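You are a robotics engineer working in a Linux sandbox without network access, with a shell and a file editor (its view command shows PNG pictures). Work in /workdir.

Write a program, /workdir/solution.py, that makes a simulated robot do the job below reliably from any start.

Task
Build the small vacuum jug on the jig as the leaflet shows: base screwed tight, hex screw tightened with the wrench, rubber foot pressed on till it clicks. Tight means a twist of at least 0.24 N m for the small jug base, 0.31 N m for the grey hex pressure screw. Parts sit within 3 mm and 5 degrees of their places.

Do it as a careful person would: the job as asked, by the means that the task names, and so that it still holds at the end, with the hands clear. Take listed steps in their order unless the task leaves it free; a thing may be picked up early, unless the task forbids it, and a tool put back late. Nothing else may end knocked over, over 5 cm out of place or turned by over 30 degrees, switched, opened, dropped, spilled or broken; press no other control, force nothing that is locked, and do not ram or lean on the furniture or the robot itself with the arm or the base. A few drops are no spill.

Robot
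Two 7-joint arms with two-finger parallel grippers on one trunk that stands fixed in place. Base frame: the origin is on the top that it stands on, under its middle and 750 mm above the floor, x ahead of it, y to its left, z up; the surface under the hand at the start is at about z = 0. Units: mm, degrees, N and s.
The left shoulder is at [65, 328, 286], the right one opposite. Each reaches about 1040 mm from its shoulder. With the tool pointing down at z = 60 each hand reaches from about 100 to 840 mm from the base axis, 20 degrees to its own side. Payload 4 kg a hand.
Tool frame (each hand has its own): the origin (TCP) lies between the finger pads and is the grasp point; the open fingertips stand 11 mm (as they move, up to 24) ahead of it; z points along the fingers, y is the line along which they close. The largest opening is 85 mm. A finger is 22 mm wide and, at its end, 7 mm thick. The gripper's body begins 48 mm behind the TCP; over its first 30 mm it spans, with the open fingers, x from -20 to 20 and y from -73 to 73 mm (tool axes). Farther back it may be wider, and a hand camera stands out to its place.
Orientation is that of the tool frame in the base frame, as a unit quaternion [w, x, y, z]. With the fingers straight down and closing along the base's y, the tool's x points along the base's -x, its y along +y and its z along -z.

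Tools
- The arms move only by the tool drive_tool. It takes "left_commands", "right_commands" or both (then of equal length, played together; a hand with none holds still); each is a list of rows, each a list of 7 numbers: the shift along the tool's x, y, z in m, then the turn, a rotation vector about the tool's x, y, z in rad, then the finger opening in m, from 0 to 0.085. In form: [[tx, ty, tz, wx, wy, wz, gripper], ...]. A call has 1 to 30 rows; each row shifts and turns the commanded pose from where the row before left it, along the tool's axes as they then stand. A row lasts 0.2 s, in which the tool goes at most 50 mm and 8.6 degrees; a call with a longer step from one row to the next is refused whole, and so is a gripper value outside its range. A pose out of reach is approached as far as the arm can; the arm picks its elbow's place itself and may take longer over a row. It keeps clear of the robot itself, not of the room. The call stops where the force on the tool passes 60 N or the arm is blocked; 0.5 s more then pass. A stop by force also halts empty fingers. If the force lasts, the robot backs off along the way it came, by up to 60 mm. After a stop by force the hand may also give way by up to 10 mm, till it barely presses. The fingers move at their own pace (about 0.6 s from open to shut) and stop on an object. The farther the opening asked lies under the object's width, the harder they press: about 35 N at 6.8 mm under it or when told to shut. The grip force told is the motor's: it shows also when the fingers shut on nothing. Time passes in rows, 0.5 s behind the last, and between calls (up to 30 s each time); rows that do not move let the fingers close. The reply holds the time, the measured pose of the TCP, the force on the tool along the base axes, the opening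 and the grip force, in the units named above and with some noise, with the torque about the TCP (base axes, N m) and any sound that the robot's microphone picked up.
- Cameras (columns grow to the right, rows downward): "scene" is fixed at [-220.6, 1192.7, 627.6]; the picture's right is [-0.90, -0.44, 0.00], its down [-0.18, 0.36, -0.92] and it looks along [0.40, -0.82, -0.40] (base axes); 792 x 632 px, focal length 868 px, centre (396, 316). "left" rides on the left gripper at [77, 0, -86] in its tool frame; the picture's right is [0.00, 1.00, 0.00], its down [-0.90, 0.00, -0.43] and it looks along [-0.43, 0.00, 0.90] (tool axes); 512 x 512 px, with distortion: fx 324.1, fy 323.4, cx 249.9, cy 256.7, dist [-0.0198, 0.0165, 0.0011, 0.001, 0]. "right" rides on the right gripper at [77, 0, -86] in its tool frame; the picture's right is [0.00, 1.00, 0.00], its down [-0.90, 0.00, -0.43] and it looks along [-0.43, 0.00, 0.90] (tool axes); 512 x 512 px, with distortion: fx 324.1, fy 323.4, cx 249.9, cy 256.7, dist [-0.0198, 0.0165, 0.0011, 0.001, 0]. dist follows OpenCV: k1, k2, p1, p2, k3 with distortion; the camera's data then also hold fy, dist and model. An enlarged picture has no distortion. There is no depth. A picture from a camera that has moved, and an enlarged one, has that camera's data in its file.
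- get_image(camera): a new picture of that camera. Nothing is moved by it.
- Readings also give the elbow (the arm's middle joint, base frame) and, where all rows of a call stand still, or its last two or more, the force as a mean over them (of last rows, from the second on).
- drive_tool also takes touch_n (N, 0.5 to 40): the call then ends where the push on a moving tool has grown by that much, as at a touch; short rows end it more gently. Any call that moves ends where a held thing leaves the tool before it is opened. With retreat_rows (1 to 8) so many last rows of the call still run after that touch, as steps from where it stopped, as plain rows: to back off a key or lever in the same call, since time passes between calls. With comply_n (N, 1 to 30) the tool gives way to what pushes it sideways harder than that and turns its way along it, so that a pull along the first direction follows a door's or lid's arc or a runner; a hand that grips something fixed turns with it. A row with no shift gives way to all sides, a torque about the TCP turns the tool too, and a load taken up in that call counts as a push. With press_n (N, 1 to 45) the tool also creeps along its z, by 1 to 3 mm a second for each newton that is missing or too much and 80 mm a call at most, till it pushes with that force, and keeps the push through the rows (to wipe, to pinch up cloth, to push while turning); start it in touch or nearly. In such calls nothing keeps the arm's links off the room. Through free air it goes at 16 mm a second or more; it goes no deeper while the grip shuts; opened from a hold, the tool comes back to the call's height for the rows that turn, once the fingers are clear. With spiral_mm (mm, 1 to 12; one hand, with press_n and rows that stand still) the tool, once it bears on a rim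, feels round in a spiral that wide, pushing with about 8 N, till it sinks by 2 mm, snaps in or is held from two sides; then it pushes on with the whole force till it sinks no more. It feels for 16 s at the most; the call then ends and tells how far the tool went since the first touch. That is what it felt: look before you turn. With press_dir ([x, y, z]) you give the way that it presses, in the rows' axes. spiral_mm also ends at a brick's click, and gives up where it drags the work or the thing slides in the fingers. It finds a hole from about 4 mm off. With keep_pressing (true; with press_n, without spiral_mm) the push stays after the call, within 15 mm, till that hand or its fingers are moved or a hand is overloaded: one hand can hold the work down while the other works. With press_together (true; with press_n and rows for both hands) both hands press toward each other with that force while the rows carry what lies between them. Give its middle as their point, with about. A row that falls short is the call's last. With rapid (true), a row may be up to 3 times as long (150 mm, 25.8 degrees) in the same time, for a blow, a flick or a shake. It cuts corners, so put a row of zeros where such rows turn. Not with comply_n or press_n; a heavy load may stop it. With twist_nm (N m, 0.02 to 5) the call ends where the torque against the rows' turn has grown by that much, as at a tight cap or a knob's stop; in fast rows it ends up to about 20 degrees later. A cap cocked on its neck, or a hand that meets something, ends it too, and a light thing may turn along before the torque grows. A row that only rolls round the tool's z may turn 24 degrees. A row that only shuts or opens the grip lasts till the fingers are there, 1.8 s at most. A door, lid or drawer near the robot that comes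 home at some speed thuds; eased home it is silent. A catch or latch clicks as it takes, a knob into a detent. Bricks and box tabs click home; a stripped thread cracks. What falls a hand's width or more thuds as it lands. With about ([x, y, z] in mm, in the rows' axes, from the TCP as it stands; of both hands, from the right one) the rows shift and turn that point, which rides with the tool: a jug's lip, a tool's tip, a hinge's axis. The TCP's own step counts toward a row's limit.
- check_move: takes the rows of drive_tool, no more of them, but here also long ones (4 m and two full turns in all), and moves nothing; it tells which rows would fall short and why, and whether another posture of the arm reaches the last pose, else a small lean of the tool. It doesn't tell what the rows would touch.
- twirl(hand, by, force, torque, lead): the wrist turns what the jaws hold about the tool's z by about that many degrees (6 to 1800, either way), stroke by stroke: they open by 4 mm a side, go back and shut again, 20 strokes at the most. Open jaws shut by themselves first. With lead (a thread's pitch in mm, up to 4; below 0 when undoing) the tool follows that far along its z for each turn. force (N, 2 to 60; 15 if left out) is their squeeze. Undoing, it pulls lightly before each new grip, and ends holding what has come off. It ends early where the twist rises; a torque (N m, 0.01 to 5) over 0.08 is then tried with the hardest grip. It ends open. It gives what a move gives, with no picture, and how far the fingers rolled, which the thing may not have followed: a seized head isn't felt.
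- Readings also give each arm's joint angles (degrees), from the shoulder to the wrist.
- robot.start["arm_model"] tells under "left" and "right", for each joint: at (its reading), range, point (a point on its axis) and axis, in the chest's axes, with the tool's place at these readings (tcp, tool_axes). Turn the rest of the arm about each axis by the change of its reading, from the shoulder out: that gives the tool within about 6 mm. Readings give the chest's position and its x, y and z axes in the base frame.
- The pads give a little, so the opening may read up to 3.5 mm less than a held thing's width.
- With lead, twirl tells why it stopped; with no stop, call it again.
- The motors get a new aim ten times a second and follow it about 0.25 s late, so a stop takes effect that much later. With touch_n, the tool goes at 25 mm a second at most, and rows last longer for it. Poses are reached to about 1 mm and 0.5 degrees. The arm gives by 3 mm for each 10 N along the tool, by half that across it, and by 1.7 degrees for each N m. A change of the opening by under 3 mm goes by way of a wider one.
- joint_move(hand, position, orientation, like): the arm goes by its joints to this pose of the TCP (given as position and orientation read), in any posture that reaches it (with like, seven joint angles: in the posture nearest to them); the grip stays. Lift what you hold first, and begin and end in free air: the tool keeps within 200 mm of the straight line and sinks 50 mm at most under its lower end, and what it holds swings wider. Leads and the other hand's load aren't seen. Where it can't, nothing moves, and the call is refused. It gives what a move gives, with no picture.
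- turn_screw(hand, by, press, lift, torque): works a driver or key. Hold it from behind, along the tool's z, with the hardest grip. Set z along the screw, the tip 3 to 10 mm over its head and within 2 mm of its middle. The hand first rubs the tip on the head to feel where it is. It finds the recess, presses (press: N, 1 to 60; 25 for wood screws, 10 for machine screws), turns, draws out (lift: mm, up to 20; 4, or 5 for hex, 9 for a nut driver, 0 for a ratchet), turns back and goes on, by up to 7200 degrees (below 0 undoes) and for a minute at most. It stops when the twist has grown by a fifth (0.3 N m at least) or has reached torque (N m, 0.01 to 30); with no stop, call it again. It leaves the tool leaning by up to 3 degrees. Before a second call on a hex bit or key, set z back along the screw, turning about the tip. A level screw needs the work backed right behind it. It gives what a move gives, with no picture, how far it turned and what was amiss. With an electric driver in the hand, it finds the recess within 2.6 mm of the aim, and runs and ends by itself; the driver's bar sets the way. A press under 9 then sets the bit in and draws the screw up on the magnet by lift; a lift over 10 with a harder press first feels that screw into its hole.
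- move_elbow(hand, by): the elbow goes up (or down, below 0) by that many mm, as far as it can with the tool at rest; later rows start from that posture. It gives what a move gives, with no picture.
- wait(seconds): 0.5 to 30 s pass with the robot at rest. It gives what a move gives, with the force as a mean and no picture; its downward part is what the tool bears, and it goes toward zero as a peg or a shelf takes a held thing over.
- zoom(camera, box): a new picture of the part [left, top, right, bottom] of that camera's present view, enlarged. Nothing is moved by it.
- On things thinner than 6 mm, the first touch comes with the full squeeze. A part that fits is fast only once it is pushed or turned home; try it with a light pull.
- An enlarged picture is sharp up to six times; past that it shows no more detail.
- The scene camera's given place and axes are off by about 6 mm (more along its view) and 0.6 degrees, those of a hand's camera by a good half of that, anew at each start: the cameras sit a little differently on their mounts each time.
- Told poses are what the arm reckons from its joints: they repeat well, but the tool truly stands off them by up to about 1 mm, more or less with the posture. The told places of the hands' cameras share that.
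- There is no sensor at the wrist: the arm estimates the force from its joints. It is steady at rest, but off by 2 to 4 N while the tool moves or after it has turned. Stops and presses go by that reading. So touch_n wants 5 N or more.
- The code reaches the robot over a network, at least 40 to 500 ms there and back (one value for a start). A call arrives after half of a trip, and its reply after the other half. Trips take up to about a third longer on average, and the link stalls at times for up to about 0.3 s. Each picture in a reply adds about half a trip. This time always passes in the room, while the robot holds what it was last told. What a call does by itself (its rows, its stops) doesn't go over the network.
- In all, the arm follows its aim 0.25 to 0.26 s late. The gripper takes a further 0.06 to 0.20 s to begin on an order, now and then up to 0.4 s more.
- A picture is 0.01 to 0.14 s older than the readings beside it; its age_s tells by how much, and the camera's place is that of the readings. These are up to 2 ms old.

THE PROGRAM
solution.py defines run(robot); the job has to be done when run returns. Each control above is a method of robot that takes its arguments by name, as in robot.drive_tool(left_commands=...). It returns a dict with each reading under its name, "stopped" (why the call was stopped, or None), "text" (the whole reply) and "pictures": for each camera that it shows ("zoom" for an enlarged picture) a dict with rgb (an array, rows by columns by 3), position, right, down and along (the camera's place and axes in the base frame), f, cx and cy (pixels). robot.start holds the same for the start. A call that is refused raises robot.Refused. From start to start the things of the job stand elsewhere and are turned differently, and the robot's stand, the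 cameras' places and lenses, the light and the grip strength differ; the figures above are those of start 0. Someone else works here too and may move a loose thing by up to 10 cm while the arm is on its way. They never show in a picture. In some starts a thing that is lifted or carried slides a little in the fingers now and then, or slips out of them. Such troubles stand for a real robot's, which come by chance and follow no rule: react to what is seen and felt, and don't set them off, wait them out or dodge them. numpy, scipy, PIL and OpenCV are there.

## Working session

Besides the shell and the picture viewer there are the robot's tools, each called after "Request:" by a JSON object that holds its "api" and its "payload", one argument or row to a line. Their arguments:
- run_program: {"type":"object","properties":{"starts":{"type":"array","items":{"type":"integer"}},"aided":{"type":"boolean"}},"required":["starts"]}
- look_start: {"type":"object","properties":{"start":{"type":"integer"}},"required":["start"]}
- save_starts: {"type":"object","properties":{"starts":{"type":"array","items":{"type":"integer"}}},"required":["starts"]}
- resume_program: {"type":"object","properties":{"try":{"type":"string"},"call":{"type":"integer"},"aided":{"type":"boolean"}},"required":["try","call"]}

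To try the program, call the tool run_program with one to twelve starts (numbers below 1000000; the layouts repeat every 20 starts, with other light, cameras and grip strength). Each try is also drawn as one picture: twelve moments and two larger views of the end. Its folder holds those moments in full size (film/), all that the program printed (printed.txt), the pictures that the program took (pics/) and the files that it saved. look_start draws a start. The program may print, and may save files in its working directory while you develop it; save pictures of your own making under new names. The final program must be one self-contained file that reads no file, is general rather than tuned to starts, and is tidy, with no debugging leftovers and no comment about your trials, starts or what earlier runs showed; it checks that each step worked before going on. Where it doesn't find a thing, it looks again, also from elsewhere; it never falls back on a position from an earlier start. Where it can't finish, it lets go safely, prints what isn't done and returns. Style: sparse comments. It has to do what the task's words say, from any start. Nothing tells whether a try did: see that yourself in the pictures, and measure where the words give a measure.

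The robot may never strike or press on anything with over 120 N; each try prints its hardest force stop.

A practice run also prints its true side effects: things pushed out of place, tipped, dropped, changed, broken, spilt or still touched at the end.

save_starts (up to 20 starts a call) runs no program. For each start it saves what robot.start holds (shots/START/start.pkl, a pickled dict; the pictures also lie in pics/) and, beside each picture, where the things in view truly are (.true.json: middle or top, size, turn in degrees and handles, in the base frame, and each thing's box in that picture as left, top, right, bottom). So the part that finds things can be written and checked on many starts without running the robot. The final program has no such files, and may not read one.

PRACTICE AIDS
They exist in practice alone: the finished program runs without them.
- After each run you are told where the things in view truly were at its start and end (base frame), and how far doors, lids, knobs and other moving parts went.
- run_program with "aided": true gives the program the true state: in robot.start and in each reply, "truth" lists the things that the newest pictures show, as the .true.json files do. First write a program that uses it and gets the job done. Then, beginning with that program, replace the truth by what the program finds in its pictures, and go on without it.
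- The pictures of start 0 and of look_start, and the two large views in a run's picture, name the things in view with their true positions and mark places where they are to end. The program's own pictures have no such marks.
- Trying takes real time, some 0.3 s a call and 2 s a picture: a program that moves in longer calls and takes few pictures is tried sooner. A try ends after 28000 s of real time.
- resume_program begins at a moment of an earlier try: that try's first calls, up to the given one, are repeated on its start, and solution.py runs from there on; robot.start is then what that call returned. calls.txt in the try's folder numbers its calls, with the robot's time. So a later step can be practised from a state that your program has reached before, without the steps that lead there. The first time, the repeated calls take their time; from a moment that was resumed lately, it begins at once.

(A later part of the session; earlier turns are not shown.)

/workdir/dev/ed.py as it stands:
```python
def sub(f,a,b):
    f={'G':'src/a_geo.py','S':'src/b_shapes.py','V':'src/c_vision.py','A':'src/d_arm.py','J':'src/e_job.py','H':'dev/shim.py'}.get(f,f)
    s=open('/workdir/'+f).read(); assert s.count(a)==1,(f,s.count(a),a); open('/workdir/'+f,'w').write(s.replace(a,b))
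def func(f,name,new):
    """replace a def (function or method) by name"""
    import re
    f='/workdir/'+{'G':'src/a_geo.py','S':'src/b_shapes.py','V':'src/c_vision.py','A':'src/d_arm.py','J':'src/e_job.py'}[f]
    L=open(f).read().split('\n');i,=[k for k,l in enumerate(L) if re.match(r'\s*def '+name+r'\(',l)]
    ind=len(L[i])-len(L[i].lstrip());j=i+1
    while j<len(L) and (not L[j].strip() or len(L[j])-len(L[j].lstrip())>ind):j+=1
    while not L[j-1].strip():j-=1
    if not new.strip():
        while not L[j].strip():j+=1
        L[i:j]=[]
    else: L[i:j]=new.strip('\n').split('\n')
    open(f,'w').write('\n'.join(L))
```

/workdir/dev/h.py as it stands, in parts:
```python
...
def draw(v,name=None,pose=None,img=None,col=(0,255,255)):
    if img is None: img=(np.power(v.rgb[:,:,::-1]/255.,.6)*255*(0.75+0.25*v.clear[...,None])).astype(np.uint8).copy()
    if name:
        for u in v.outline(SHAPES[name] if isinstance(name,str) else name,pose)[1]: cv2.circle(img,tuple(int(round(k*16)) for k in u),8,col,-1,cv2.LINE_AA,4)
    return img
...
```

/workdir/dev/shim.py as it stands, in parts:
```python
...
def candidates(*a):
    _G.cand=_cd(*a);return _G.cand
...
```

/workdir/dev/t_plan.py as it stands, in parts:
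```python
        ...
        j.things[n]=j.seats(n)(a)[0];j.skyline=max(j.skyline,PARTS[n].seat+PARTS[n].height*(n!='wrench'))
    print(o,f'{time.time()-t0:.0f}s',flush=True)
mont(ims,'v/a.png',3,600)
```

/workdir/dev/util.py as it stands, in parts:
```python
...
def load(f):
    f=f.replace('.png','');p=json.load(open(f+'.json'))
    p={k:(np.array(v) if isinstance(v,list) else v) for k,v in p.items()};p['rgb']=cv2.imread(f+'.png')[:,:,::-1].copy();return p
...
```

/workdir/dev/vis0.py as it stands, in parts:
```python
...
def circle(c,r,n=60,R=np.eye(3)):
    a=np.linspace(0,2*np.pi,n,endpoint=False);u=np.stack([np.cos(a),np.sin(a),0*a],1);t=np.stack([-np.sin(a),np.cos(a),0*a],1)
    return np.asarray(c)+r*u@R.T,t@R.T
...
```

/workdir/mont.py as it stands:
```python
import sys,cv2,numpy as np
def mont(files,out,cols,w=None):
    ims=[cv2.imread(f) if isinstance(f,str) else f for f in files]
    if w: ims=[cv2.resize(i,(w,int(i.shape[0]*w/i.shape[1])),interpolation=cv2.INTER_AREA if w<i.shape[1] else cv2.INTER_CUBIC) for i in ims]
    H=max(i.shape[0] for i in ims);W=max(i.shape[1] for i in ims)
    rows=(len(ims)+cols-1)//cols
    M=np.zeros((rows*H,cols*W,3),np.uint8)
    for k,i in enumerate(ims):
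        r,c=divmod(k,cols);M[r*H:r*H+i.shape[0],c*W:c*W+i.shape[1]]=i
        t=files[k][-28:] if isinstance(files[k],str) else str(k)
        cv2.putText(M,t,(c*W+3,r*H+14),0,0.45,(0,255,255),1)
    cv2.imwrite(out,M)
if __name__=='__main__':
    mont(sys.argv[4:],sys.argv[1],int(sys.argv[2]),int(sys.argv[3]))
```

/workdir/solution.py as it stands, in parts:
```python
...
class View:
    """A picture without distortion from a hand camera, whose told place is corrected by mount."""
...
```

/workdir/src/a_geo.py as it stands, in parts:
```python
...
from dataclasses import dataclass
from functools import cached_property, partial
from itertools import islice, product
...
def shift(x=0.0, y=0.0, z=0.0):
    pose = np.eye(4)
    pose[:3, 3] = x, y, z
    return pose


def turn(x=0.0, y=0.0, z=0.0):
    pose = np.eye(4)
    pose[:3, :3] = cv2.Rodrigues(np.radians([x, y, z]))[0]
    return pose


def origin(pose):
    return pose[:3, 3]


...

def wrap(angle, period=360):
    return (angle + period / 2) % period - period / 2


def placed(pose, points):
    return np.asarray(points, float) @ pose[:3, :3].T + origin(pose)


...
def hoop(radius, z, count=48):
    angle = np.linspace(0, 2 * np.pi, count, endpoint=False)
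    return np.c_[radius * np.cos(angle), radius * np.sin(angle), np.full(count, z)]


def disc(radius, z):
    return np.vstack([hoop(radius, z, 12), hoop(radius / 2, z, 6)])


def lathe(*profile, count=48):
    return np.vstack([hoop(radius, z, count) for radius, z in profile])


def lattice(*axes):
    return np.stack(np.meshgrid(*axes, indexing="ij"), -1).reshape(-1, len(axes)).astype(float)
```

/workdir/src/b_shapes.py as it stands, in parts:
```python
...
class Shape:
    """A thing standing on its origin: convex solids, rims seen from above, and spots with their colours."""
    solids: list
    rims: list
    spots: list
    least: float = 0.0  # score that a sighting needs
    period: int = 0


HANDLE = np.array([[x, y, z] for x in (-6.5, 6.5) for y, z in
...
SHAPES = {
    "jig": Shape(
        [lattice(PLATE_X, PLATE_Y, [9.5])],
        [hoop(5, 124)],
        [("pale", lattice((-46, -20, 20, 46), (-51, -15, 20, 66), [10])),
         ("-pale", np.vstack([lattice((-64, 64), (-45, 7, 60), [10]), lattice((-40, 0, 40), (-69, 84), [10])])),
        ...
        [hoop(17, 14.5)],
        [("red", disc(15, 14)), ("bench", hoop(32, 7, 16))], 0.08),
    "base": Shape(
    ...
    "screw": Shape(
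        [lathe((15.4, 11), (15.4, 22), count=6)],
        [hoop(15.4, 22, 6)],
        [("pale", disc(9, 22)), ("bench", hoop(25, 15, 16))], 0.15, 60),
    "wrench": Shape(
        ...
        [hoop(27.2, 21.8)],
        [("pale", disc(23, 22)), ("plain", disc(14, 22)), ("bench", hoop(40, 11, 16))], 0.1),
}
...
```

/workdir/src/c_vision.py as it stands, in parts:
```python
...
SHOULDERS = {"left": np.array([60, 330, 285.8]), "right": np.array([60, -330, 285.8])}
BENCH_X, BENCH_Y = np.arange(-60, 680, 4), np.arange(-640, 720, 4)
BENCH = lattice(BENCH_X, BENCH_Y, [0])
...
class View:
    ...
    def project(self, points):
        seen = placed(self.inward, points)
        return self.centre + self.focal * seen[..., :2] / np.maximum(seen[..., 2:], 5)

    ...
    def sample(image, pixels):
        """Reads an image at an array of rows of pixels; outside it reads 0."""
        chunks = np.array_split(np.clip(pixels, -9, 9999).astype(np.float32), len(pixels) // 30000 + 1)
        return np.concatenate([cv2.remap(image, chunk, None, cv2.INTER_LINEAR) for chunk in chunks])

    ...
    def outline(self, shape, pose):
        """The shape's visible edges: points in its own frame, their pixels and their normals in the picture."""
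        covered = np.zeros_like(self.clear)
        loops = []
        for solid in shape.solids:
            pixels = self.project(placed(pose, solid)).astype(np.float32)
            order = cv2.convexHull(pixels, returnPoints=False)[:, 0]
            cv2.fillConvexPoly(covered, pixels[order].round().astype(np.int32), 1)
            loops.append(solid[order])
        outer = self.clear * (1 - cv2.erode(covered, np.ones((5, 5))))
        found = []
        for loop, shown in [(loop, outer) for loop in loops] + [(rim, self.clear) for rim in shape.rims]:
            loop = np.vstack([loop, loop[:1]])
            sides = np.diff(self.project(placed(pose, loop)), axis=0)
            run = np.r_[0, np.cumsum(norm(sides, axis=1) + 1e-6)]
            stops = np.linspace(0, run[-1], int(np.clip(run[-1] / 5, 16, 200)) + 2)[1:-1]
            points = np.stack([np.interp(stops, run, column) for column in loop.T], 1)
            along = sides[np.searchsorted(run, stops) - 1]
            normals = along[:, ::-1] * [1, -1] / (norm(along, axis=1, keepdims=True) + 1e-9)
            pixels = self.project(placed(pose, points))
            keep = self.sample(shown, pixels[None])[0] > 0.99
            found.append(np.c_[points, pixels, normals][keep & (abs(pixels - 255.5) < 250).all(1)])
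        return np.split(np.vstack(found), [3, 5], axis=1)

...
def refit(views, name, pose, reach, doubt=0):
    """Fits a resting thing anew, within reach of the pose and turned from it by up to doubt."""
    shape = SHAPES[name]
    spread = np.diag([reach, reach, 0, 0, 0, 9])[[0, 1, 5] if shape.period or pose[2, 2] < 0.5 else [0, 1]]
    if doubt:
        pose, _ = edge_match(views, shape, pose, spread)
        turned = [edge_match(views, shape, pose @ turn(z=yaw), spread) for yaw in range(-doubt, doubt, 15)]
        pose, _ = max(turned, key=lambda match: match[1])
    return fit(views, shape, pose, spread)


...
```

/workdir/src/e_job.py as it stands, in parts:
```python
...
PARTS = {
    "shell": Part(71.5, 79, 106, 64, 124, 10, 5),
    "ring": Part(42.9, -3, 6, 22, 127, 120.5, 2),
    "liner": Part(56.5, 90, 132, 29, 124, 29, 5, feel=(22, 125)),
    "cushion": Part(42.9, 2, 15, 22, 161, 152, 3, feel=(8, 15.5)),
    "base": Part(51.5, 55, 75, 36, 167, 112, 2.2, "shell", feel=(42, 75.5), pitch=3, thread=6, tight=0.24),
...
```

View /workdir/runs/024_start100/film.png

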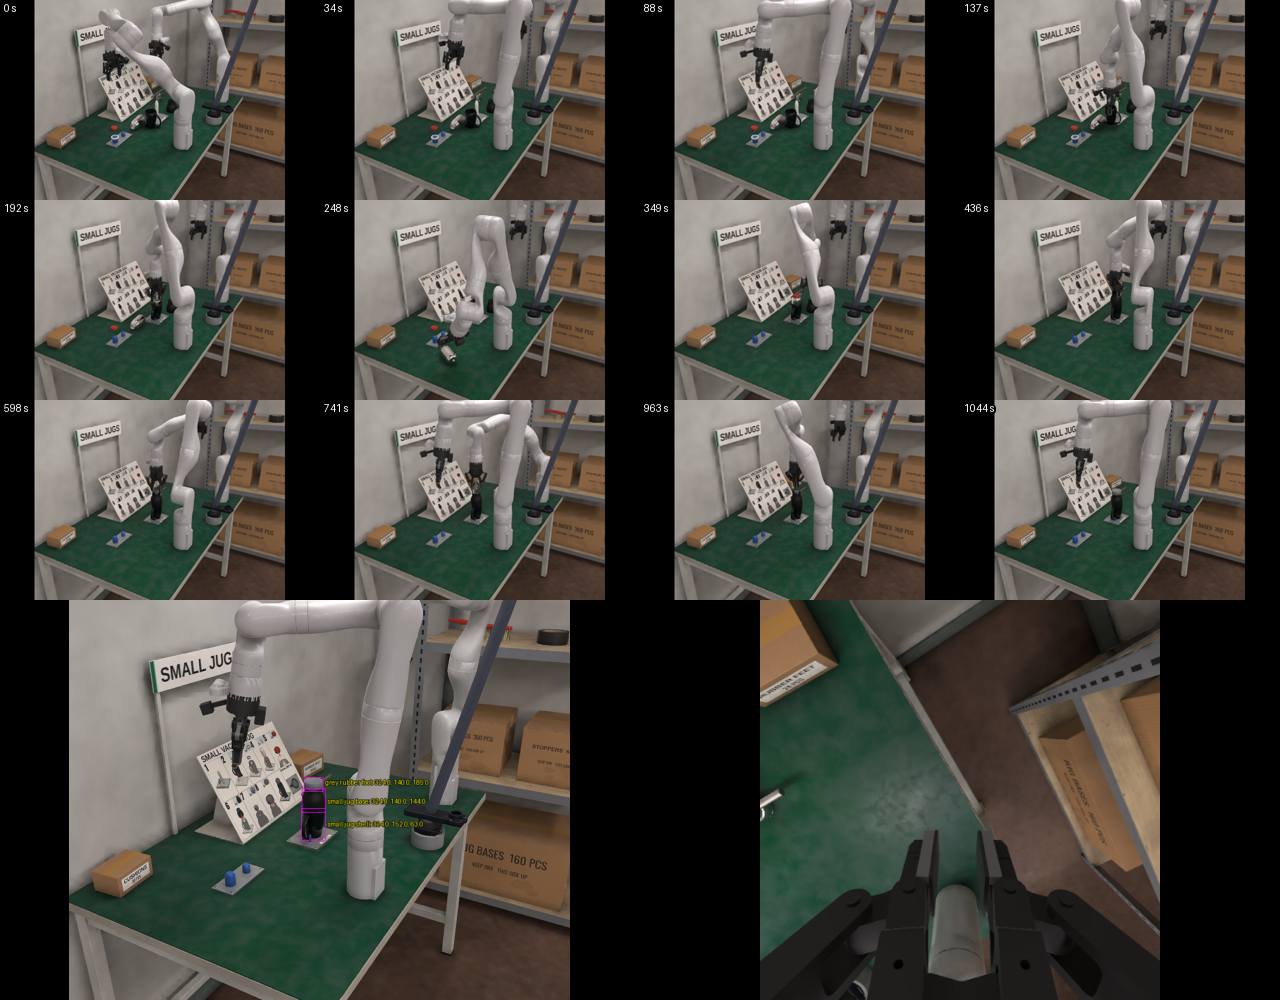

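```bash
cd /workdir && cp solution.py dev/sol_024_final.py && cp -r src src_v2 && ls runs/024_start100 runs/024_start100/film && cat > dev/t_drop.py <<'E'
exec(open('/workdir/dev/h.py').read())
def drops():
    out=[]
    for d in sorted(glob.glob('/workdir/runs/*/drops.pkl')):
        dd=os.path.dirname(d);fs=sorted(glob.glob(dd+'/pics/*zoom.png'),key=lambda f:int(os.path.basename(f).split('_')[0]))
        for r in pickle.load(open(d,'rb')):
            r['dir']=dd
            for v in r['views']:v['file']=fs[v['zoom']]
            out.append(r)
    return out
def dviews(r):return [View(load(v['file']),v['mount'],v['tool'],v['opening']) for v in r['views']]
if __name__=='__main__' and len(sys.argv)>1 and sys.argv[1]=='list':
    for i,r in enumerate(drops()):
        t=r['true'];print(i,r['dir'][-7:],r['name'],t['centre'],t['yaw'],t['tilt'],t['foot_top_z'],t.get('size'))
    print(t)
E
python3 dev/t_drop.py list
```

```text
runs/024_start100:
calls.txt
film
film.png
pics
printed.txt
solution.py

runs/024_start100/film:
00_0s.png
01_34s.png
02_88s.png
03_137s.png
04_192s.png
05_248s.png
06_349s.png
07_436s.png
08_598s.png
09_741s.png
10_963s.png
11_1044s.png
0 _start2 liner [203.0, 409.0, 29.0] 41.0 90 [-10.0, 67.0] [57.0, 57.0, 132.0]
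1 _start2 shell [283.0, 285.0, 28.0] -52.0 83 [-31.0, 87.0] [101.0, 72.0, 106.0]
2 _start2 wrench [299.0, -232.0, 32.0] -117.0 150 [-10.0, 74.0] [200.0, 43.0, 72.0]
3 _start2 base [168.0, 35.0, 33.0] -7.0 102 [-17.0, 84.0] [72.0, 72.0, 75.0]
4 _start2 foot [241.0, -196.0, 11.0] -97.0 0 [0.0, 22.0] [58.0, 58.0, 22.0]
5 _start2 foot [243.0, -208.0, 11.0] -94.0 0 [0.0, 22.0] [58.0, 58.0, 22.0]
6 _start2 foot [237.0, -245.0, 16.0] 174.0 168 [-3.0, 35.0] [58.0, 58.0, 22.0]
7 _start2 screw [394.0, -69.0, 11.0] 13.0 0 [0.0, 22.0] [31.0, 27.0, 22.0]
8 _start2 screw [354.0, -57.0, 12.0] -24.0 61 [-11.0, 35.0] [31.0, 27.0, 22.0]
9 _start2 cushion [457.0, 389.0, 7.0] -78.0 180 [0.0, 15.0] [43.0, 43.0, 15.0]
10 _start2 ring [333.0, 392.0, 6.0] -98.0 9 [0.0, 13.0] [43.0, 43.0, 6.0]
11 _start3 liner [141.0, 310.0, 28.0] 177.0 90 [-5.0, 61.0] [57.0, 57.0, 132.0]
12 _start3 shell [187.0, 417.0, 28.0] -127.0 83 [-31.0, 87.0] [101.0, 72.0, 106.0]
13 _start3 wrench [356.0, -329.0, 36.0] -118.0 0 [0.0, 72.0] [200.0, 43.0, 72.0]
14 _start3 wrench [342.0, -358.0, 36.0] -121.0 0 [0.0, 72.0] [200.0, 43.0, 72.0]
15 _start3 wrench [328.0, -378.0, 36.0] -121.0 0 [0.0, 72.0] [200.0, 43.0, 72.0]
16 _start3 base [151.0, -58.0, 38.0] 115.0 0 [0.0, 75.0] [72.0, 72.0, 75.0]
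17 _start3 base [106.0, 164.0, 33.0] -109.0 102 [-14.0, 81.0] [72.0, 72.0, 75.0]
18 _start3 foot [121.0, -155.0, 11.0] 66.0 180 [0.0, 22.0] [58.0, 58.0, 22.0]
19 _start3 screw [406.0, -183.0, 12.0] -135.0 61 [-11.0, 35.0] [31.0, 27.0, 22.0]
20 _start3 cushion [277.0, 120.0, 7.0] -141.0 180 [0.0, 15.0] [43.0, 43.0, 15.0]
21 _start3 ring [696.0, 254.0, 22.0] -25.0 90 [-9.0, 52.0] [43.0, 43.0, 6.0]
22 _start6 liner [203.0, 252.0, 29.0] 133.0 90 [-12.0, 69.0] [57.0, 57.0, 132.0]
23 _start6 shell [221.0, 153.0, 28.0] 40.0 83 [-31.0, 87.0] [101.0, 72.0, 106.0]
24 _start6 wrench [374.0, -324.0, 21.0] -73.0 95 [-4.0, 45.0] [200.0, 43.0, 72.0]
25 _start6 base [-2.0, -266.0, 33.0] 106.0 103 [-23.0, 89.0] [72.0, 72.0, 75.0]
26 _start6 foot [314.0, -465.0, 11.0] -116.0 180 [0.0, 22.0] [58.0, 58.0, 22.0]
27 _start6 screw [106.0, -125.0, 14.0] -109.0 90 [0.0, 27.0] [31.0, 27.0, 22.0]
28 _start6 cushion [199.0, 66.0, 7.0] -156.0 0 [0.0, 15.0] [43.0, 43.0, 15.0]
29 _start6 cushion [161.0, 119.0, 7.0] -135.0 180 [0.0, 15.0] [43.0, 43.0, 15.0]
30 _start6 ring [402.0, 363.0, 3.0] -81.0 0 [0.0, 6.0] [43.0, 43.0, 6.0]
31 _start6 ring [396.0, 355.0, 3.0] -80.0 0 [0.0, 6.0] [43.0, 43.0, 6.0]
32 _start6 ring [417.0, 368.0, 3.0] -106.0 0 [0.0, 6.0] [43.0, 43.0, 6.0]
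33 _start7 liner [412.0, -23.0, 29.0] 166.0 90 [-12.0, 69.0] [57.0, 57.0, 132.0]
34 _start7 shell [209.0, 263.0, 28.0] 9.0 83 [-31.0, 87.0] [101.0, 72.0, 106.0]
35 _start7 wrench [325.0, -314.0, 32.0] -49.0 150 [-10.0, 73.0] [200.0, 43.0, 72.0]
36 _start7 base [57.0, -241.0, 33.0] -123.0 103 [-17.0, 83.0] [72.0, 72.0, 75.0]
37 _start7 foot [234.0, -270.0, 18.0] -7.0 164 [-4.0, 40.0] [58.0, 58.0, 22.0]
38 _start7 screw [244.0, -4.0, 11.0] -102.0 0 [0.0, 22.0] [31.0, 27.0, 22.0]
39 _start7 screw [86.0, 117.0, 11.0] -22.0 180 [0.0, 22.0] [31.0, 27.0, 22.0]
40 _start7 cushion [168.0, 90.0, 7.0] -60.0 0 [0.0, 15.0] [43.0, 43.0, 15.0]
41 _start7 cushion [165.0, 87.0, 7.0] 3.0 180 [0.0, 15.0] [43.0, 43.0, 15.0]
42 _start7 ring [442.0, 342.0, 3.0] 100.0 0 [0.0, 6.0] [43.0, 43.0, 6.0]
43 _start7 ring [435.0, 343.0, 7.0] 98.0 10 [0.0, 14.0] [43.0, 43.0, 6.0]
44 _start8 liner [110.0, 256.0, 68.0] 30.0 17 [-4.0, 140.0] [57.0, 57.0, 132.0]
45 _start8 shell [700.0, 248.0, 28.0] -162.0 83 [-31.0, 87.0] [101.0, 72.0, 106.0]
46 _start8 wrench [535.0, -386.0, 32.0] -141.0 150 [-10.0, 74.0] [200.0, 43.0, 72.0]
47 _start8 base [434.0, -66.0, 38.0] 126.0 0 [0.0, 75.0] [72.0, 72.0, 75.0]
48 _start8 base [464.0, 19.0, 33.0] 170.0 102 [-23.0, 89.0] [72.0, 72.0, 75.0]
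49 _start8 foot [272.0, -467.0, 11.0] 110.0 0 [0.0, 22.0] [58.0, 58.0, 22.0]
50 _start8 foot [305.0, -524.0, 11.0] -46.0 180 [0.0, 22.0] [58.0, 58.0, 22.0]
51 _start8 screw [291.0, -339.0, 11.0] -24.0 0 [0.0, 22.0] [31.0, 27.0, 22.0]
52 _start8 screw [148.0, -408.0, 11.0] -125.0 180 [0.0, 22.0] [31.0, 27.0, 22.0]
53 _start8 cushion [290.0, 112.0, 7.0] -153.0 0 [0.0, 15.0] [43.0, 43.0, 15.0]
54 _start8 cushion [305.0, 107.0, 7.0] -132.0 180 [0.0, 15.0] [43.0, 43.0, 15.0]
55 _start8 ring [431.0, 310.0, 7.0] -24.0 169 [-1.0, 15.0] [43.0, 43.0, 6.0]
{'name': 'small seal ring', 'centre': [431.0, 310.0, 7.0], 'size': [43.0, 43.0, 6.0], 'yaw': -24.0, 'tilt': 169, 'foot_top_z': [-1.0, 15.0]}
```

```bash
cd /workdir && cat > /tmp/a.py <<'E'
exec(open('/workdir/dev/t_drop.py').read())
D=drops();ims=[]
for i in [1,12,23,34,2,24,35,46,3,17,25,48,6,18,26,50,8,19,27,39,52,9,20,29,10,43,55,30,21,44]:
    r=D[i];c=np.array(r['true']['centre']);V=dviews(r)
    best=max(V,key=lambda v:-norm(v.project(c)-[256,200])-1000*(1-v.sample(v.clear,v.project(c)[None,None])[0,0]))
    u=best.project(c);h=best.focal*(max(r['true']['size'])*.7+5)/placed(best.inward,c)[2]
    im=draw(best);M=np.array([[128/h,0,128-u[0]*128/h],[0,128/h,128-u[1]*128/h]]);im=cv2.warpAffine(im,M,(256,256),flags=cv2.INTER_CUBIC)
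    cv2.putText(im,f"{i} {r['name']} t{r['true']['tilt']}",(4,18),0,.6,(0,255,255),1);ims.append(im)
cv2.imwrite('/workdir/v/a.png',np.vstack([np.hstack(ims[k:k+6]) for k in range(0,30,6)]))
E
python3 /tmp/a.py; grep -h -B3 -A8 "Lost" runs/0*/log.txt | cut -c1-220 | head -120
```

```text
[452 842s]   ! ['stopped in row 3 (right hand): twist'] [324.7, 39.0, 183.1] F [-0.6, -2.5, 3.2] Mz -0.13 op 48.9
[453 844s]   ! ['stopped in row 4 (right hand): twist'] [321.9, 38.4, 183.9] F [-1.0, -3.2, 3.2] Mz 0.01 op 46.3
[454 847s]   ! ['stopped in row 10 (right hand): the held thing left the tool'] [310.4, 45.2, 180.8] F [-4.4, -1.0, 1.6] Mz -0.02 op 41.6
[454 847s]  EXC drive  Lost('it slipped out of the fingers')
[454 847s] EXC stroke ('base',) Lost('it slipped out of the fingers')
[454 847s] Traceback (most recent call last):
  File "solution.py", line 981, in run
    try: _run(_Robot(robot))
         ~~~~^^^^^^^^^^^^^^^
  File "solution.py", line 908, in run
    Job(robot).build()
    ~~~~~~~~~~~~~~~~^^
  File "solution.py", line 897, in build
--
    try: r=f(s,*a,**k)
           ~^^^^^^^^^^
  File "solution.py", line 492, in drive
    raise Lost("it slipped out of the fingers")
<run_path>.Lost: it slipped out of the fingers

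--
[260 522s]  ! ['heard: thud'] [398.5, -304.8, 274.4] F [0.8, -1.3, -2.6] Mz -0.15 op 35.9
[261 523s]   SLIDE wrench [-29.7  -3.8   3.9  -3.0] tool [ 397.1 -280.6  272.2]
[261 523s]   ! ['r4: the held thing left the tool'] [397.1, -280.6, 272.2] F [-0.2, -0.1, -0.7] Mz -0.15 op 26.0
[261 523s]  EXC drive  Lost('a part slipped out of the fingers')
[261 523s] EXC reach  Lost('a part slipped out of the fingers')
[269 534s]   spot wrench [ 386.4 -308.5    0.0] y86.1 [0.2, 0.1, 0.1] Twre[387, -309, 36] y-94 t0 z0
[269 534s] freed
[269 534s]  plan wrench 1.2 right pick [  3.8 327.1  54.4  82.3   0.0] place [ 45.6 379.6 229.9   0.2   0.0]
[271 538s]  sight wrench True 0.24 [ 386.9 -307.6    0.0] y86.0 d [ 0.5  0.9  0.0 -0.0] Twre[387, -309, 36] y-94 t0 z0 z# 41
[274 545s] picked wrench op 35.9 gf 38.2 [ -1  26  -6 126   6  28  76]
[275 547s]  SLIDE wrench [  -6.2 -109.9  222.2  150.0] tool [ 386.7 -306.9  273.2]
[275 547s]  ! ['r5: the held thing left the tool'] [386.7, -306.9, 273.2] F [-0.2, 1.3, -0.2] Mz -0.1 op 26.0
[275 547s] EXC drive  Lost('a part slipped out of the fingers')
[283 558s]   spot wrench None [0.09, 0.06, 0.06] Twre[278, -308, 32] y-83 t150 z-10
[303 593s]   spot wrench None [0.07, 0.05, 0.05] Twre[278, -308, 32] y-83 t150 z-10
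[328 635s]   spot wrench None [0.05, 0.04, 0.02] Twre[278, -308, 32] y-83 t150 z-10
[328 635s]  EXC search ('wrench',) Trouble('the wrench is nowhere to be seen')
[328 635s] EXC free_hand  Trouble('the wrench is nowhere to be seen')
[328 635s] freed
--
[94 231s] picked liner op 56.4 gf 35.4 [-18  12  -3 134   2  45  -1]
[95 233s]  SLIDE liner [ 31.2   7.2 157.5   1.0] tool [259.6 386.9 271.3]
[95 233s]  ! ['r4: the held thing left the tool'] [259.6, 386.9, 271.3] F [0.0, 0.3, 0.3] Mz 0.08 op 46.4
[95 233s] EXC drive  Lost('a part slipped out of the fingers')
[103 243s]   spot liner [262.5 380.5   0.0] y0.0 [0.17, 0.02, 0.02] Tlin[264, 381, 66] y-61 t0 z0
[103 243s] freed
[103 243s]  plan liner 3.9 left pick [ 14.2 263.9 111.2   0.8  10.0] place [-60.6 508.4 140.2 -44.2  10.0]
[105 248s]  sight liner True 0.30 [262.7 380.7   0.0] y0.0 d [0.3 0.2 0.0 0.0] Tlin[264, 381, 66] y-61 t0 z0 z# 26
[108 255s] picked liner op 55.6 gf 33.5 [-17  12  -3 133   1  45  -2]
[111 262s] inhand liner [324.6 -59.1 153.8] y-119.8 [23, 24, 11, 11, 11] used [-1.1 -0.0 -0.0  0.1 -0.0] Tlin[324, -60, 220] y179 t0 z154 z# 27
[115 274s]   ! ['r18: touch'] [324.0, -60.7, 139.8] F [-0.1, -1.0, -0.5] Mz -0.01 op 55.6
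[115 274s] lowered liner True [ 0.5 -0.6 -0.3] Tlin[324, -60, 95] y179 t0 z29
```

View /workdir/v/a.png

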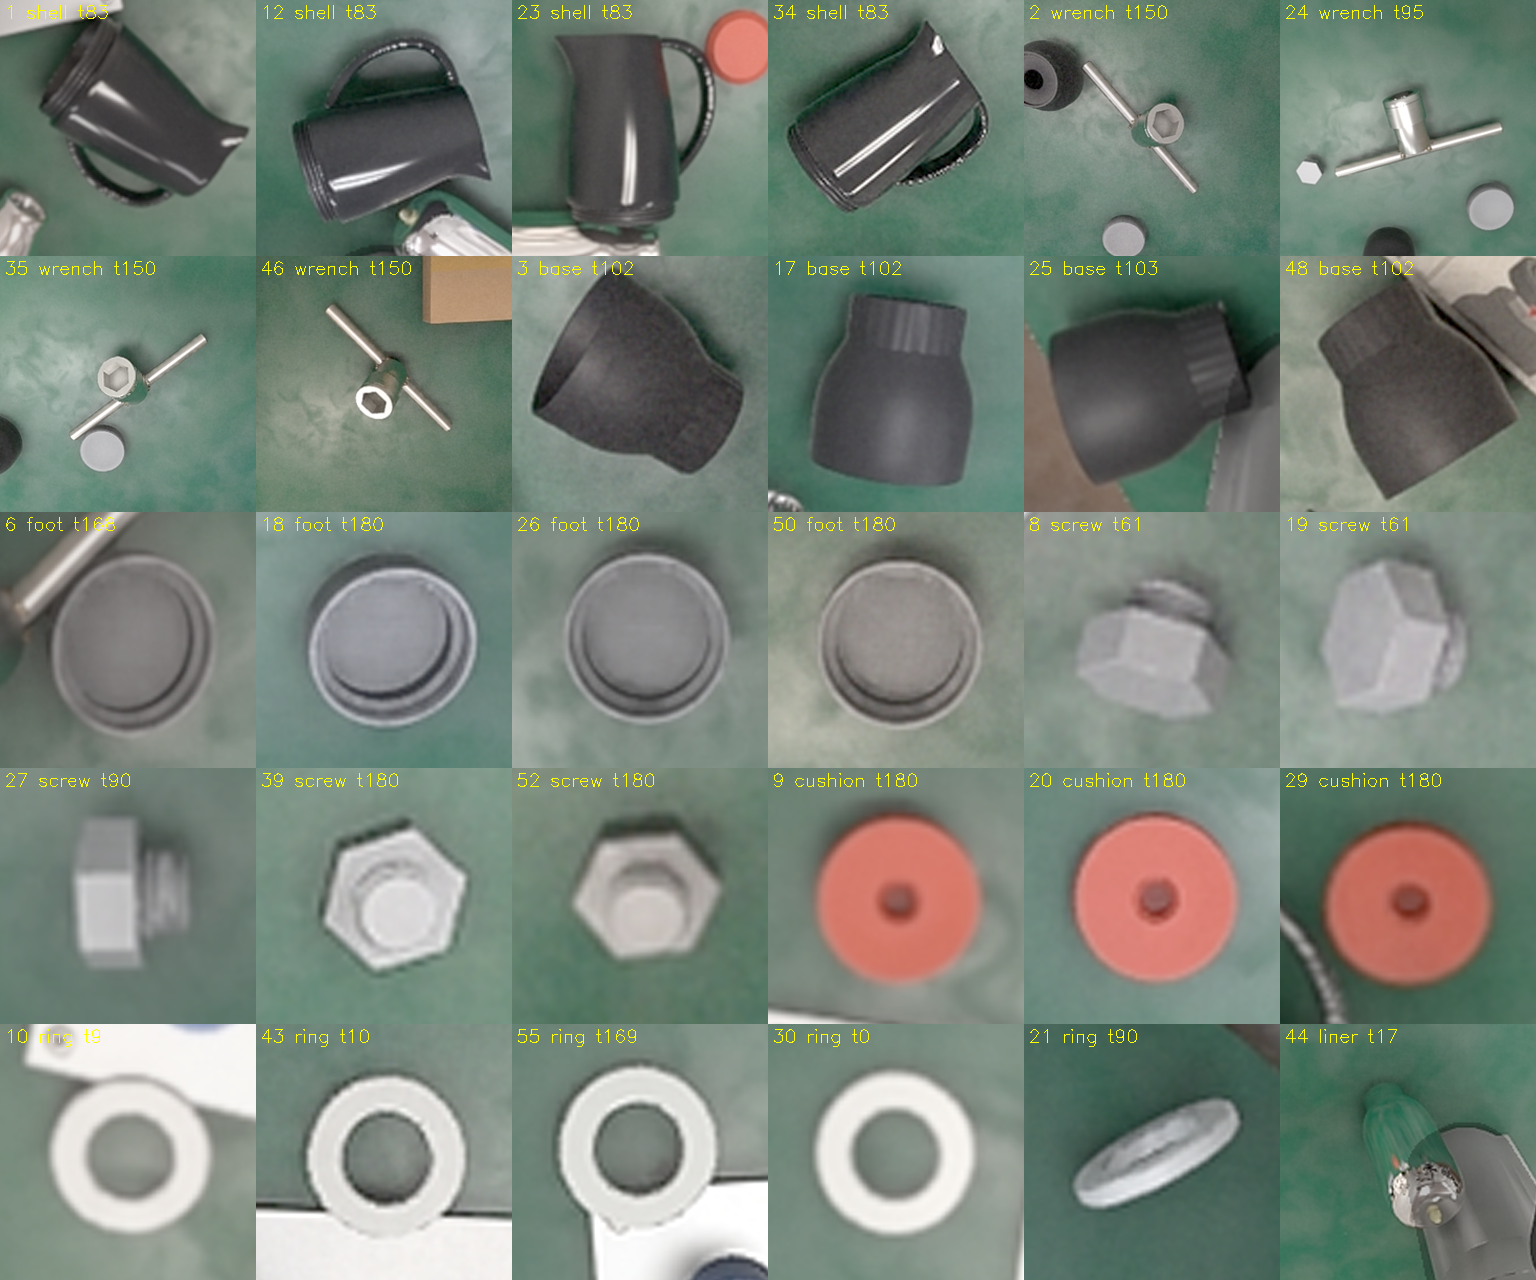

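```bash
cd /workdir
cat > /tmp/e.py <<'E'
exec(open('/workdir/dev/ed.py').read())
sub('G','''def wrap(angle''','''def tilt_of(pose):
    return np.degrees(np.arccos(np.clip(pose[2, 2], -1, 1)))


def upright(pose):
    return tilt_of(pose) < 20


def sideways(pose):
    return 20 < tilt_of(pose) < 170


def wrap(angle''')
s=open('/workdir/src/b_shapes.py').read()
s=s[:s.index('LYING = ')]+'''
def toppled(shape, tilt, spin):
    """The stance of a thing that has fallen over, with spots within and around its footprint."""
    rest = turn(y=tilt) @ turn(z=spin) @ shift(z=-shape.solids[0][:, 2].mean())
    rest[2, 3] -= placed(rest, np.vstack(shape.solids))[:, 2].min()
    cells = lattice(range(-120, 121, 4), range(-120, 121, 4), [0])
    depth = np.full(len(cells), -np.inf)
    for solid in shape.solids:
        inside = depth_within(placed(rest, solid), cells)
        cells[inside > depth, 2] = placed(rest, solid)[:, 2].mean()
        depth = np.maximum(depth, inside)
    inner, outer = (placed(inv(rest), np.random.default_rng(0).permutation(cells[chosen])[:24])
                    for chosen in (depth > 3, abs(depth + 14) < 3))
    colour = shape.spots[0][0]
    return rest, [(colour, inner), ("bench", outer)], 360 if sideways(rest) else shape.period


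@cache
def stances(name):
    """The ways a thing may rest, each as its pose at the base origin, its spots and its period of turning."""
    shape = SHAPES[name]
    found = [(np.eye(4), shape.spots, shape.period)]
    if name == "ring":
        found.append((shift(z=34), shape.spots + [("blue", disc(6, 8))], 0))
    return found + [toppled(shape, tilt, spin) for tilt, spin in FALLS.get(name, [])]


'''
s=s.replace('''}


def toppled''','''}

# How a fallen part may lie, as its tilt and its spin about its own axis; on its side comes first.
FALLS = {"shell": [(83, -22), (83, 202), (180, 0)], "liner": [(90, 0)], "cushion": [(90, 0), (180, 0)],
         "base": [(102, 0), (180, 0)], "screw": [(90, 90), (61, 90), (180, 90)], "wrench": [(95, 90), (150, 90)],
         "foot": [(90, 0), (180, 0)]}


def toppled''')
open('/workdir/src/b_shapes.py','w').write(s)
sub('G','from functools import cached_property','from functools import cache, cached_property')
sub('G','''def lattice(*axes):''','''def depth_within(solid, points):
    """How far each point lies within the solid's footprint; below 0 outside it."""
    hull = cv2.convexHull(solid[:, :2].astype(np.float32))
    return np.array([cv2.pointPolygonTest(hull, (x, y), True) for x, y, _ in points])


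def lattice(*axes):''')
sub('S','''    period: int = 0
''','''    period: int = 0
    under: tuple = ()  # rims seen from below
''')
sub('S','''("bench", hoop(32, 7, 16))], 0.08),''','''("bench", hoop(32, 7, 16))], 0.08, under=(hoop(5, 0),)),''')
sub('S','''("bench", hoop(40, 11, 16))], 0.1),''','''("bench", hoop(40, 11, 16))], 0.1,
        under=(hoop(26, 0), hoop(21, 14))),''')
sub('S','''        [lathe((15.4, 11), (15.4, 22), count=6)],''','''        [lathe((15.4, 11), (15.4, 22), count=6), lathe((8, 0), (9, 2), (9, 11))],''')
sub('S','''0.15, 60),''','''0.15, 60, under=(hoop(8, 0),)),''')
sub('V','''        found = []
        for loop, shown in [(loop, outer) for loop in loops] + [(rim, self.clear) for rim in shape.rims]:''','''        eye = origin(inv(self.inward @ pose))
        rims = shape.rims if upright(pose) else shape.under if eye[2] < -0.5 * norm(eye) else []
        found = []
        for loop, shown in [(loop, outer) for loop in loops] + [(rim, self.clear) for rim in rims]:''')
sub('V','if shape.period or pose[2, 2] < 0.5 else','if shape.period or sideways(pose) else')
sub('V','    if doubt:\n','    if doubt and not sideways(pose):\n')
sub('V','np.arange(-60, 680, 4)','np.arange(-132, 720, 4)')
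E
python3 /tmp/e.py; cat > dev/t_drop2.py <<'E'
exec(open('/workdir/dev/t_drop.py').read())
D=drops();ims=[]
for i,r in enumerate(D):
    if len(sys.argv)>1 and r['name'] not in sys.argv[1:]:continue
    c=np.array(r['true']['centre']);V=dviews(r);n=r['name'];t0=time.time()
    C=candidates(V,n,BENCH)
    mid=lambda p:placed(p,[0,11*(n=='shell'),PARTS[n].height/2])
    print(i,n,'t',r['true']['tilt'],'|',*[f"{int(100*s)}:t{tilt_of(p):.0f}d{norm(mid(p)-c):.0f}" for s,p in C[:5]],f'{time.time()-t0:.0f}s')
    best=max(V,key=lambda v:-norm(v.project(c)-[256,200])-1000*(1-v.sample(v.clear,v.project(c)[None,None])[0,0]))
    u=best.project(c);h=best.focal*(max(r['true']['size'])*.7+5)/placed(best.inward,c)[2]
    im=draw(best);M=np.array([[128/h,0,128-u[0]*128/h],[0,128/h,128-u[1]*128/h]]);im=cv2.warpAffine(im,M,(256,256),flags=cv2.INTER_CUBIC)
    G=[p for s,p in C if abs(tilt_of(p)-r['true']['tilt'])<20 and norm(mid(p)-c)<20]
    if G:
        for q in best.outline(SHAPES[n],G[0])[1]:cv2.circle(im,tuple(int(k*16) for k in M@np.r_[q,1]),12,(0,255,255),-1,cv2.LINE_AA,4)
    cv2.putText(im,f"{i} {r['name']} t{r['true']['tilt']}",(4,18),0,.6,(0,255,255),1)
    if r['true']['tilt']:ims.append(im)
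ims+=[ims[0]*0]*(-len(ims)%6)
cv2.imwrite('/workdir/v/a.png',np.vstack([np.hstack(ims[k:k+6]) for k in range(0,len(ims),6)]))
E
python3 dev/t_drop2.py
```

```text
0 liner t 90 | 12:t90d2 7:t90d182 5:t90d178 3:t90d29 2:t0d180 3s
1 shell t 83 | 16:t83d1 8:t83d3 5:t83d9 4:t83d15 3:t83d11 19s
2 wrench t 150 | 11:t150d1 6:t95d245 5:t150d148 4:t150d150 4:t150d143 5s
3 base t 102 | 27:t102d1 8:t0d9 6:t180d8 5:t102d1 4:t0d15 2s
4 foot t 0 | 22:t0d1 11:t180d686 8:t90d230 8:t90d199 6:t90d252 4s
5 foot t 0 | 18:t0d1 11:t180d698 9:t90d209 7:t90d238 7:t90d273 4s
6 foot t 168 | 12:t180d735 8:t90d273 7:t90d246 7:t90d285 6:t0d253 4s
7 screw t 0 | 32:t0d2 20:t90d4 20:t61d3 10:t90d120 9:t180d6 9s
8 screw t 61 | 19:t90d2 17:t61d2 16:t0d2 14:t180d4 7:t90d156 9s
9 cushion t 180 | 26:t180d1 12:t0d3 10:t90d16 10:t90d17 3:t90d23 1s
10 ring t 9 | 8:t0d60 6:t0d446 5:t0d377 5:t0d94 3:t0d47 1s
11 liner t 90 | 10:t90d247 7:t90d234 5:t90d238 3:t90d240 2:t0d66 5s
12 shell t 83 | 20:t83d2 8:t180d423 7:t83d6 6:t83d10 5:t180d419 17s
13 wrench t 0 | 18:t0d1 11:t95d233 10:t95d233 7:t95d307 7:t0d27 5s
14 wrench t 0 | 18:t0d0 9:t95d259 7:t0d20 7:t95d232 6:t95d209 4s
15 wrench t 0 | 18:t0d1 14:t0d7 10:t95d277 7:t95d301 6:t0d27 4s
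16 base t 0 | 29:t0d3 11:t102d10 9:t180d12 8:t102d11 5:t102d13 3s
17 base t 102 | 16:t102d2 7:t180d9 7:t102d8 5:t0d8 4:t102d15 3s
18 foot t 180 | 16:t180d1 14:t0d2 12:t90d22 11:t90d262 8:t0d185 4s
19 screw t 61 | 24:t61d6 19:t90d6 18:t0d5 18:t180d2 10:t90d139 7s
20 cushion t 180 | 39:t180d1 17:t0d3 10:t90d16 10:t90d18 3:t90d20 1s
21 ring t 90 | 7:t0d315 5:t0d311 5:t0d312 4:t0d493 2:t0d304 0s
22 liner t 90 | 12:t90d3 11:t90d173 9:t90d172 6:t90d7 2:t0d48 3s
23 shell t 83 | 3:t83d8 3:t180d46 3:t180d42 3:t180d35 3:t180d31 12s
24 wrench t 95 | 7:t95d9 7:t95d265 7:t95d247 6:t95d237 6:t0d31 4s
25 base t 103 | 17:t102d3 3:t102d10 3:t0d11 3:t0d24 2:t102d16 1s
26 foot t 180 | 21:t90d508 16:t90d527 8:t180d2 7:t0d2 6:t90d156 2s
27 screw t 90 | 21:t90d2 20:t180d6 11:t61d4 9:t0d6 8:t0d388 4s
28 cushion t 0 | 32:t0d1 16:t180d1 10:t90d16 8:t90d16 2:t180d20 1s
29 cushion t 180 | 33:t180d0 17:t0d3 10:t90d18 7:t90d18 6:t90d18 1s
30 ring t 0 | 18:t0d1 6:t0d84 6:t0d150 4:t0d281 3:t0d79 0s
31 ring t 0 | 17:t0d1 6:t0d76 6:t0d141 4:t0d70 2:t0d268 1s
32 ring t 0 | 19:t0d1 6:t0d157 6:t0d93 3:t0d87 2:t0d395 1s
33 liner t 90 | 9:t90d358 8:t90d135 4:t90d15 2:t0d39 1:t0d43 5s
34 shell t 83 | 19:t83d1 9:t83d6 9:t83d9 7:t83d12 7:t83d9 15s
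35 wrench t 150 | 11:t150d2 5:t150d84 4:t150d75 4:t150d84 3:t95d84 3s
36 base t 103 | 32:t102d3 7:t180d530 6:t0d10 5:t102d23 5:t180d19 3s
37 foot t 164 | 7:t90d352 6:t90d340 6:t0d279 5:t0d8 5:t180d354 3s
38 screw t 0 | 39:t0d3 27:t61d4 19:t90d6 13:t180d9 12:t90d330 6s
39 screw t 180 | 39:t180d4 31:t61d4 30:t0d2 26:t90d4 15:t180d364 5s
40 cushion t 0 | 34:t0d2 19:t180d2 15:t0d6 13:t90d16 9:t90d16 1s
41 cushion t 180 | 38:t180d2 21:t0d4 14:t90d19 13:t90d15 13:t90d16 1s
42 ring t 0 | 19:t0d1 10:t0d81 3:t0d65 3:t0d329 2:t0d79 0s
43 ring t 10 | 19:t0d5 9:t0d74 5:t0d59 2:t0d67 2:t0d333 1s
44 liner t 17 | 6:t90d273 6:t90d268 5:t90d263 3:t0d5 2:t90d257 2s
45 shell t 83 | 4:t83d3 3:t180d353 1:t83d22 1:t180d31 1:t180d30 18s
46 wrench t 150 | 7:t95d380 6:t150d250 6:t0d387 5:t150d363 4:t95d20 7s
47 base t 0 | 19:t0d1 5:t102d12 4:t102d11 3:t180d11 2:t102d12 3s
48 base t 102 | 12:t102d2 3:t102d8 3:t102d576 2:t0d9 2:t180d16 2s
49 foot t 0 | 21:t90d523 21:t0d1 18:t90d536 8:t180d4 6:t90d427 2s
50 foot t 180 | 17:t90d592 15:t90d569 5:t180d619 4:t0d413 2:t90d486 2s
51 screw t 0 | 25:t0d2 16:t61d3 13:t90d5 9:t90d244 9:t180d8 4s
52 screw t 180 | 36:t180d1 28:t0d4 26:t61d3 24:t90d2 13:t90d453 3s
53 cushion t 0 | 34:t0d1 17:t180d2 5:t90d15 4:t90d18 4:t90d19 0s
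54 cushion t 180 | 37:t180d2 17:t0d2 10:t90d15 4:t90d20 3:t180d19 1s
55 ring t 169 | 20:t0d4 8:t0d59 7:t0d107 3:t0d208 2:t0d53 0s
```

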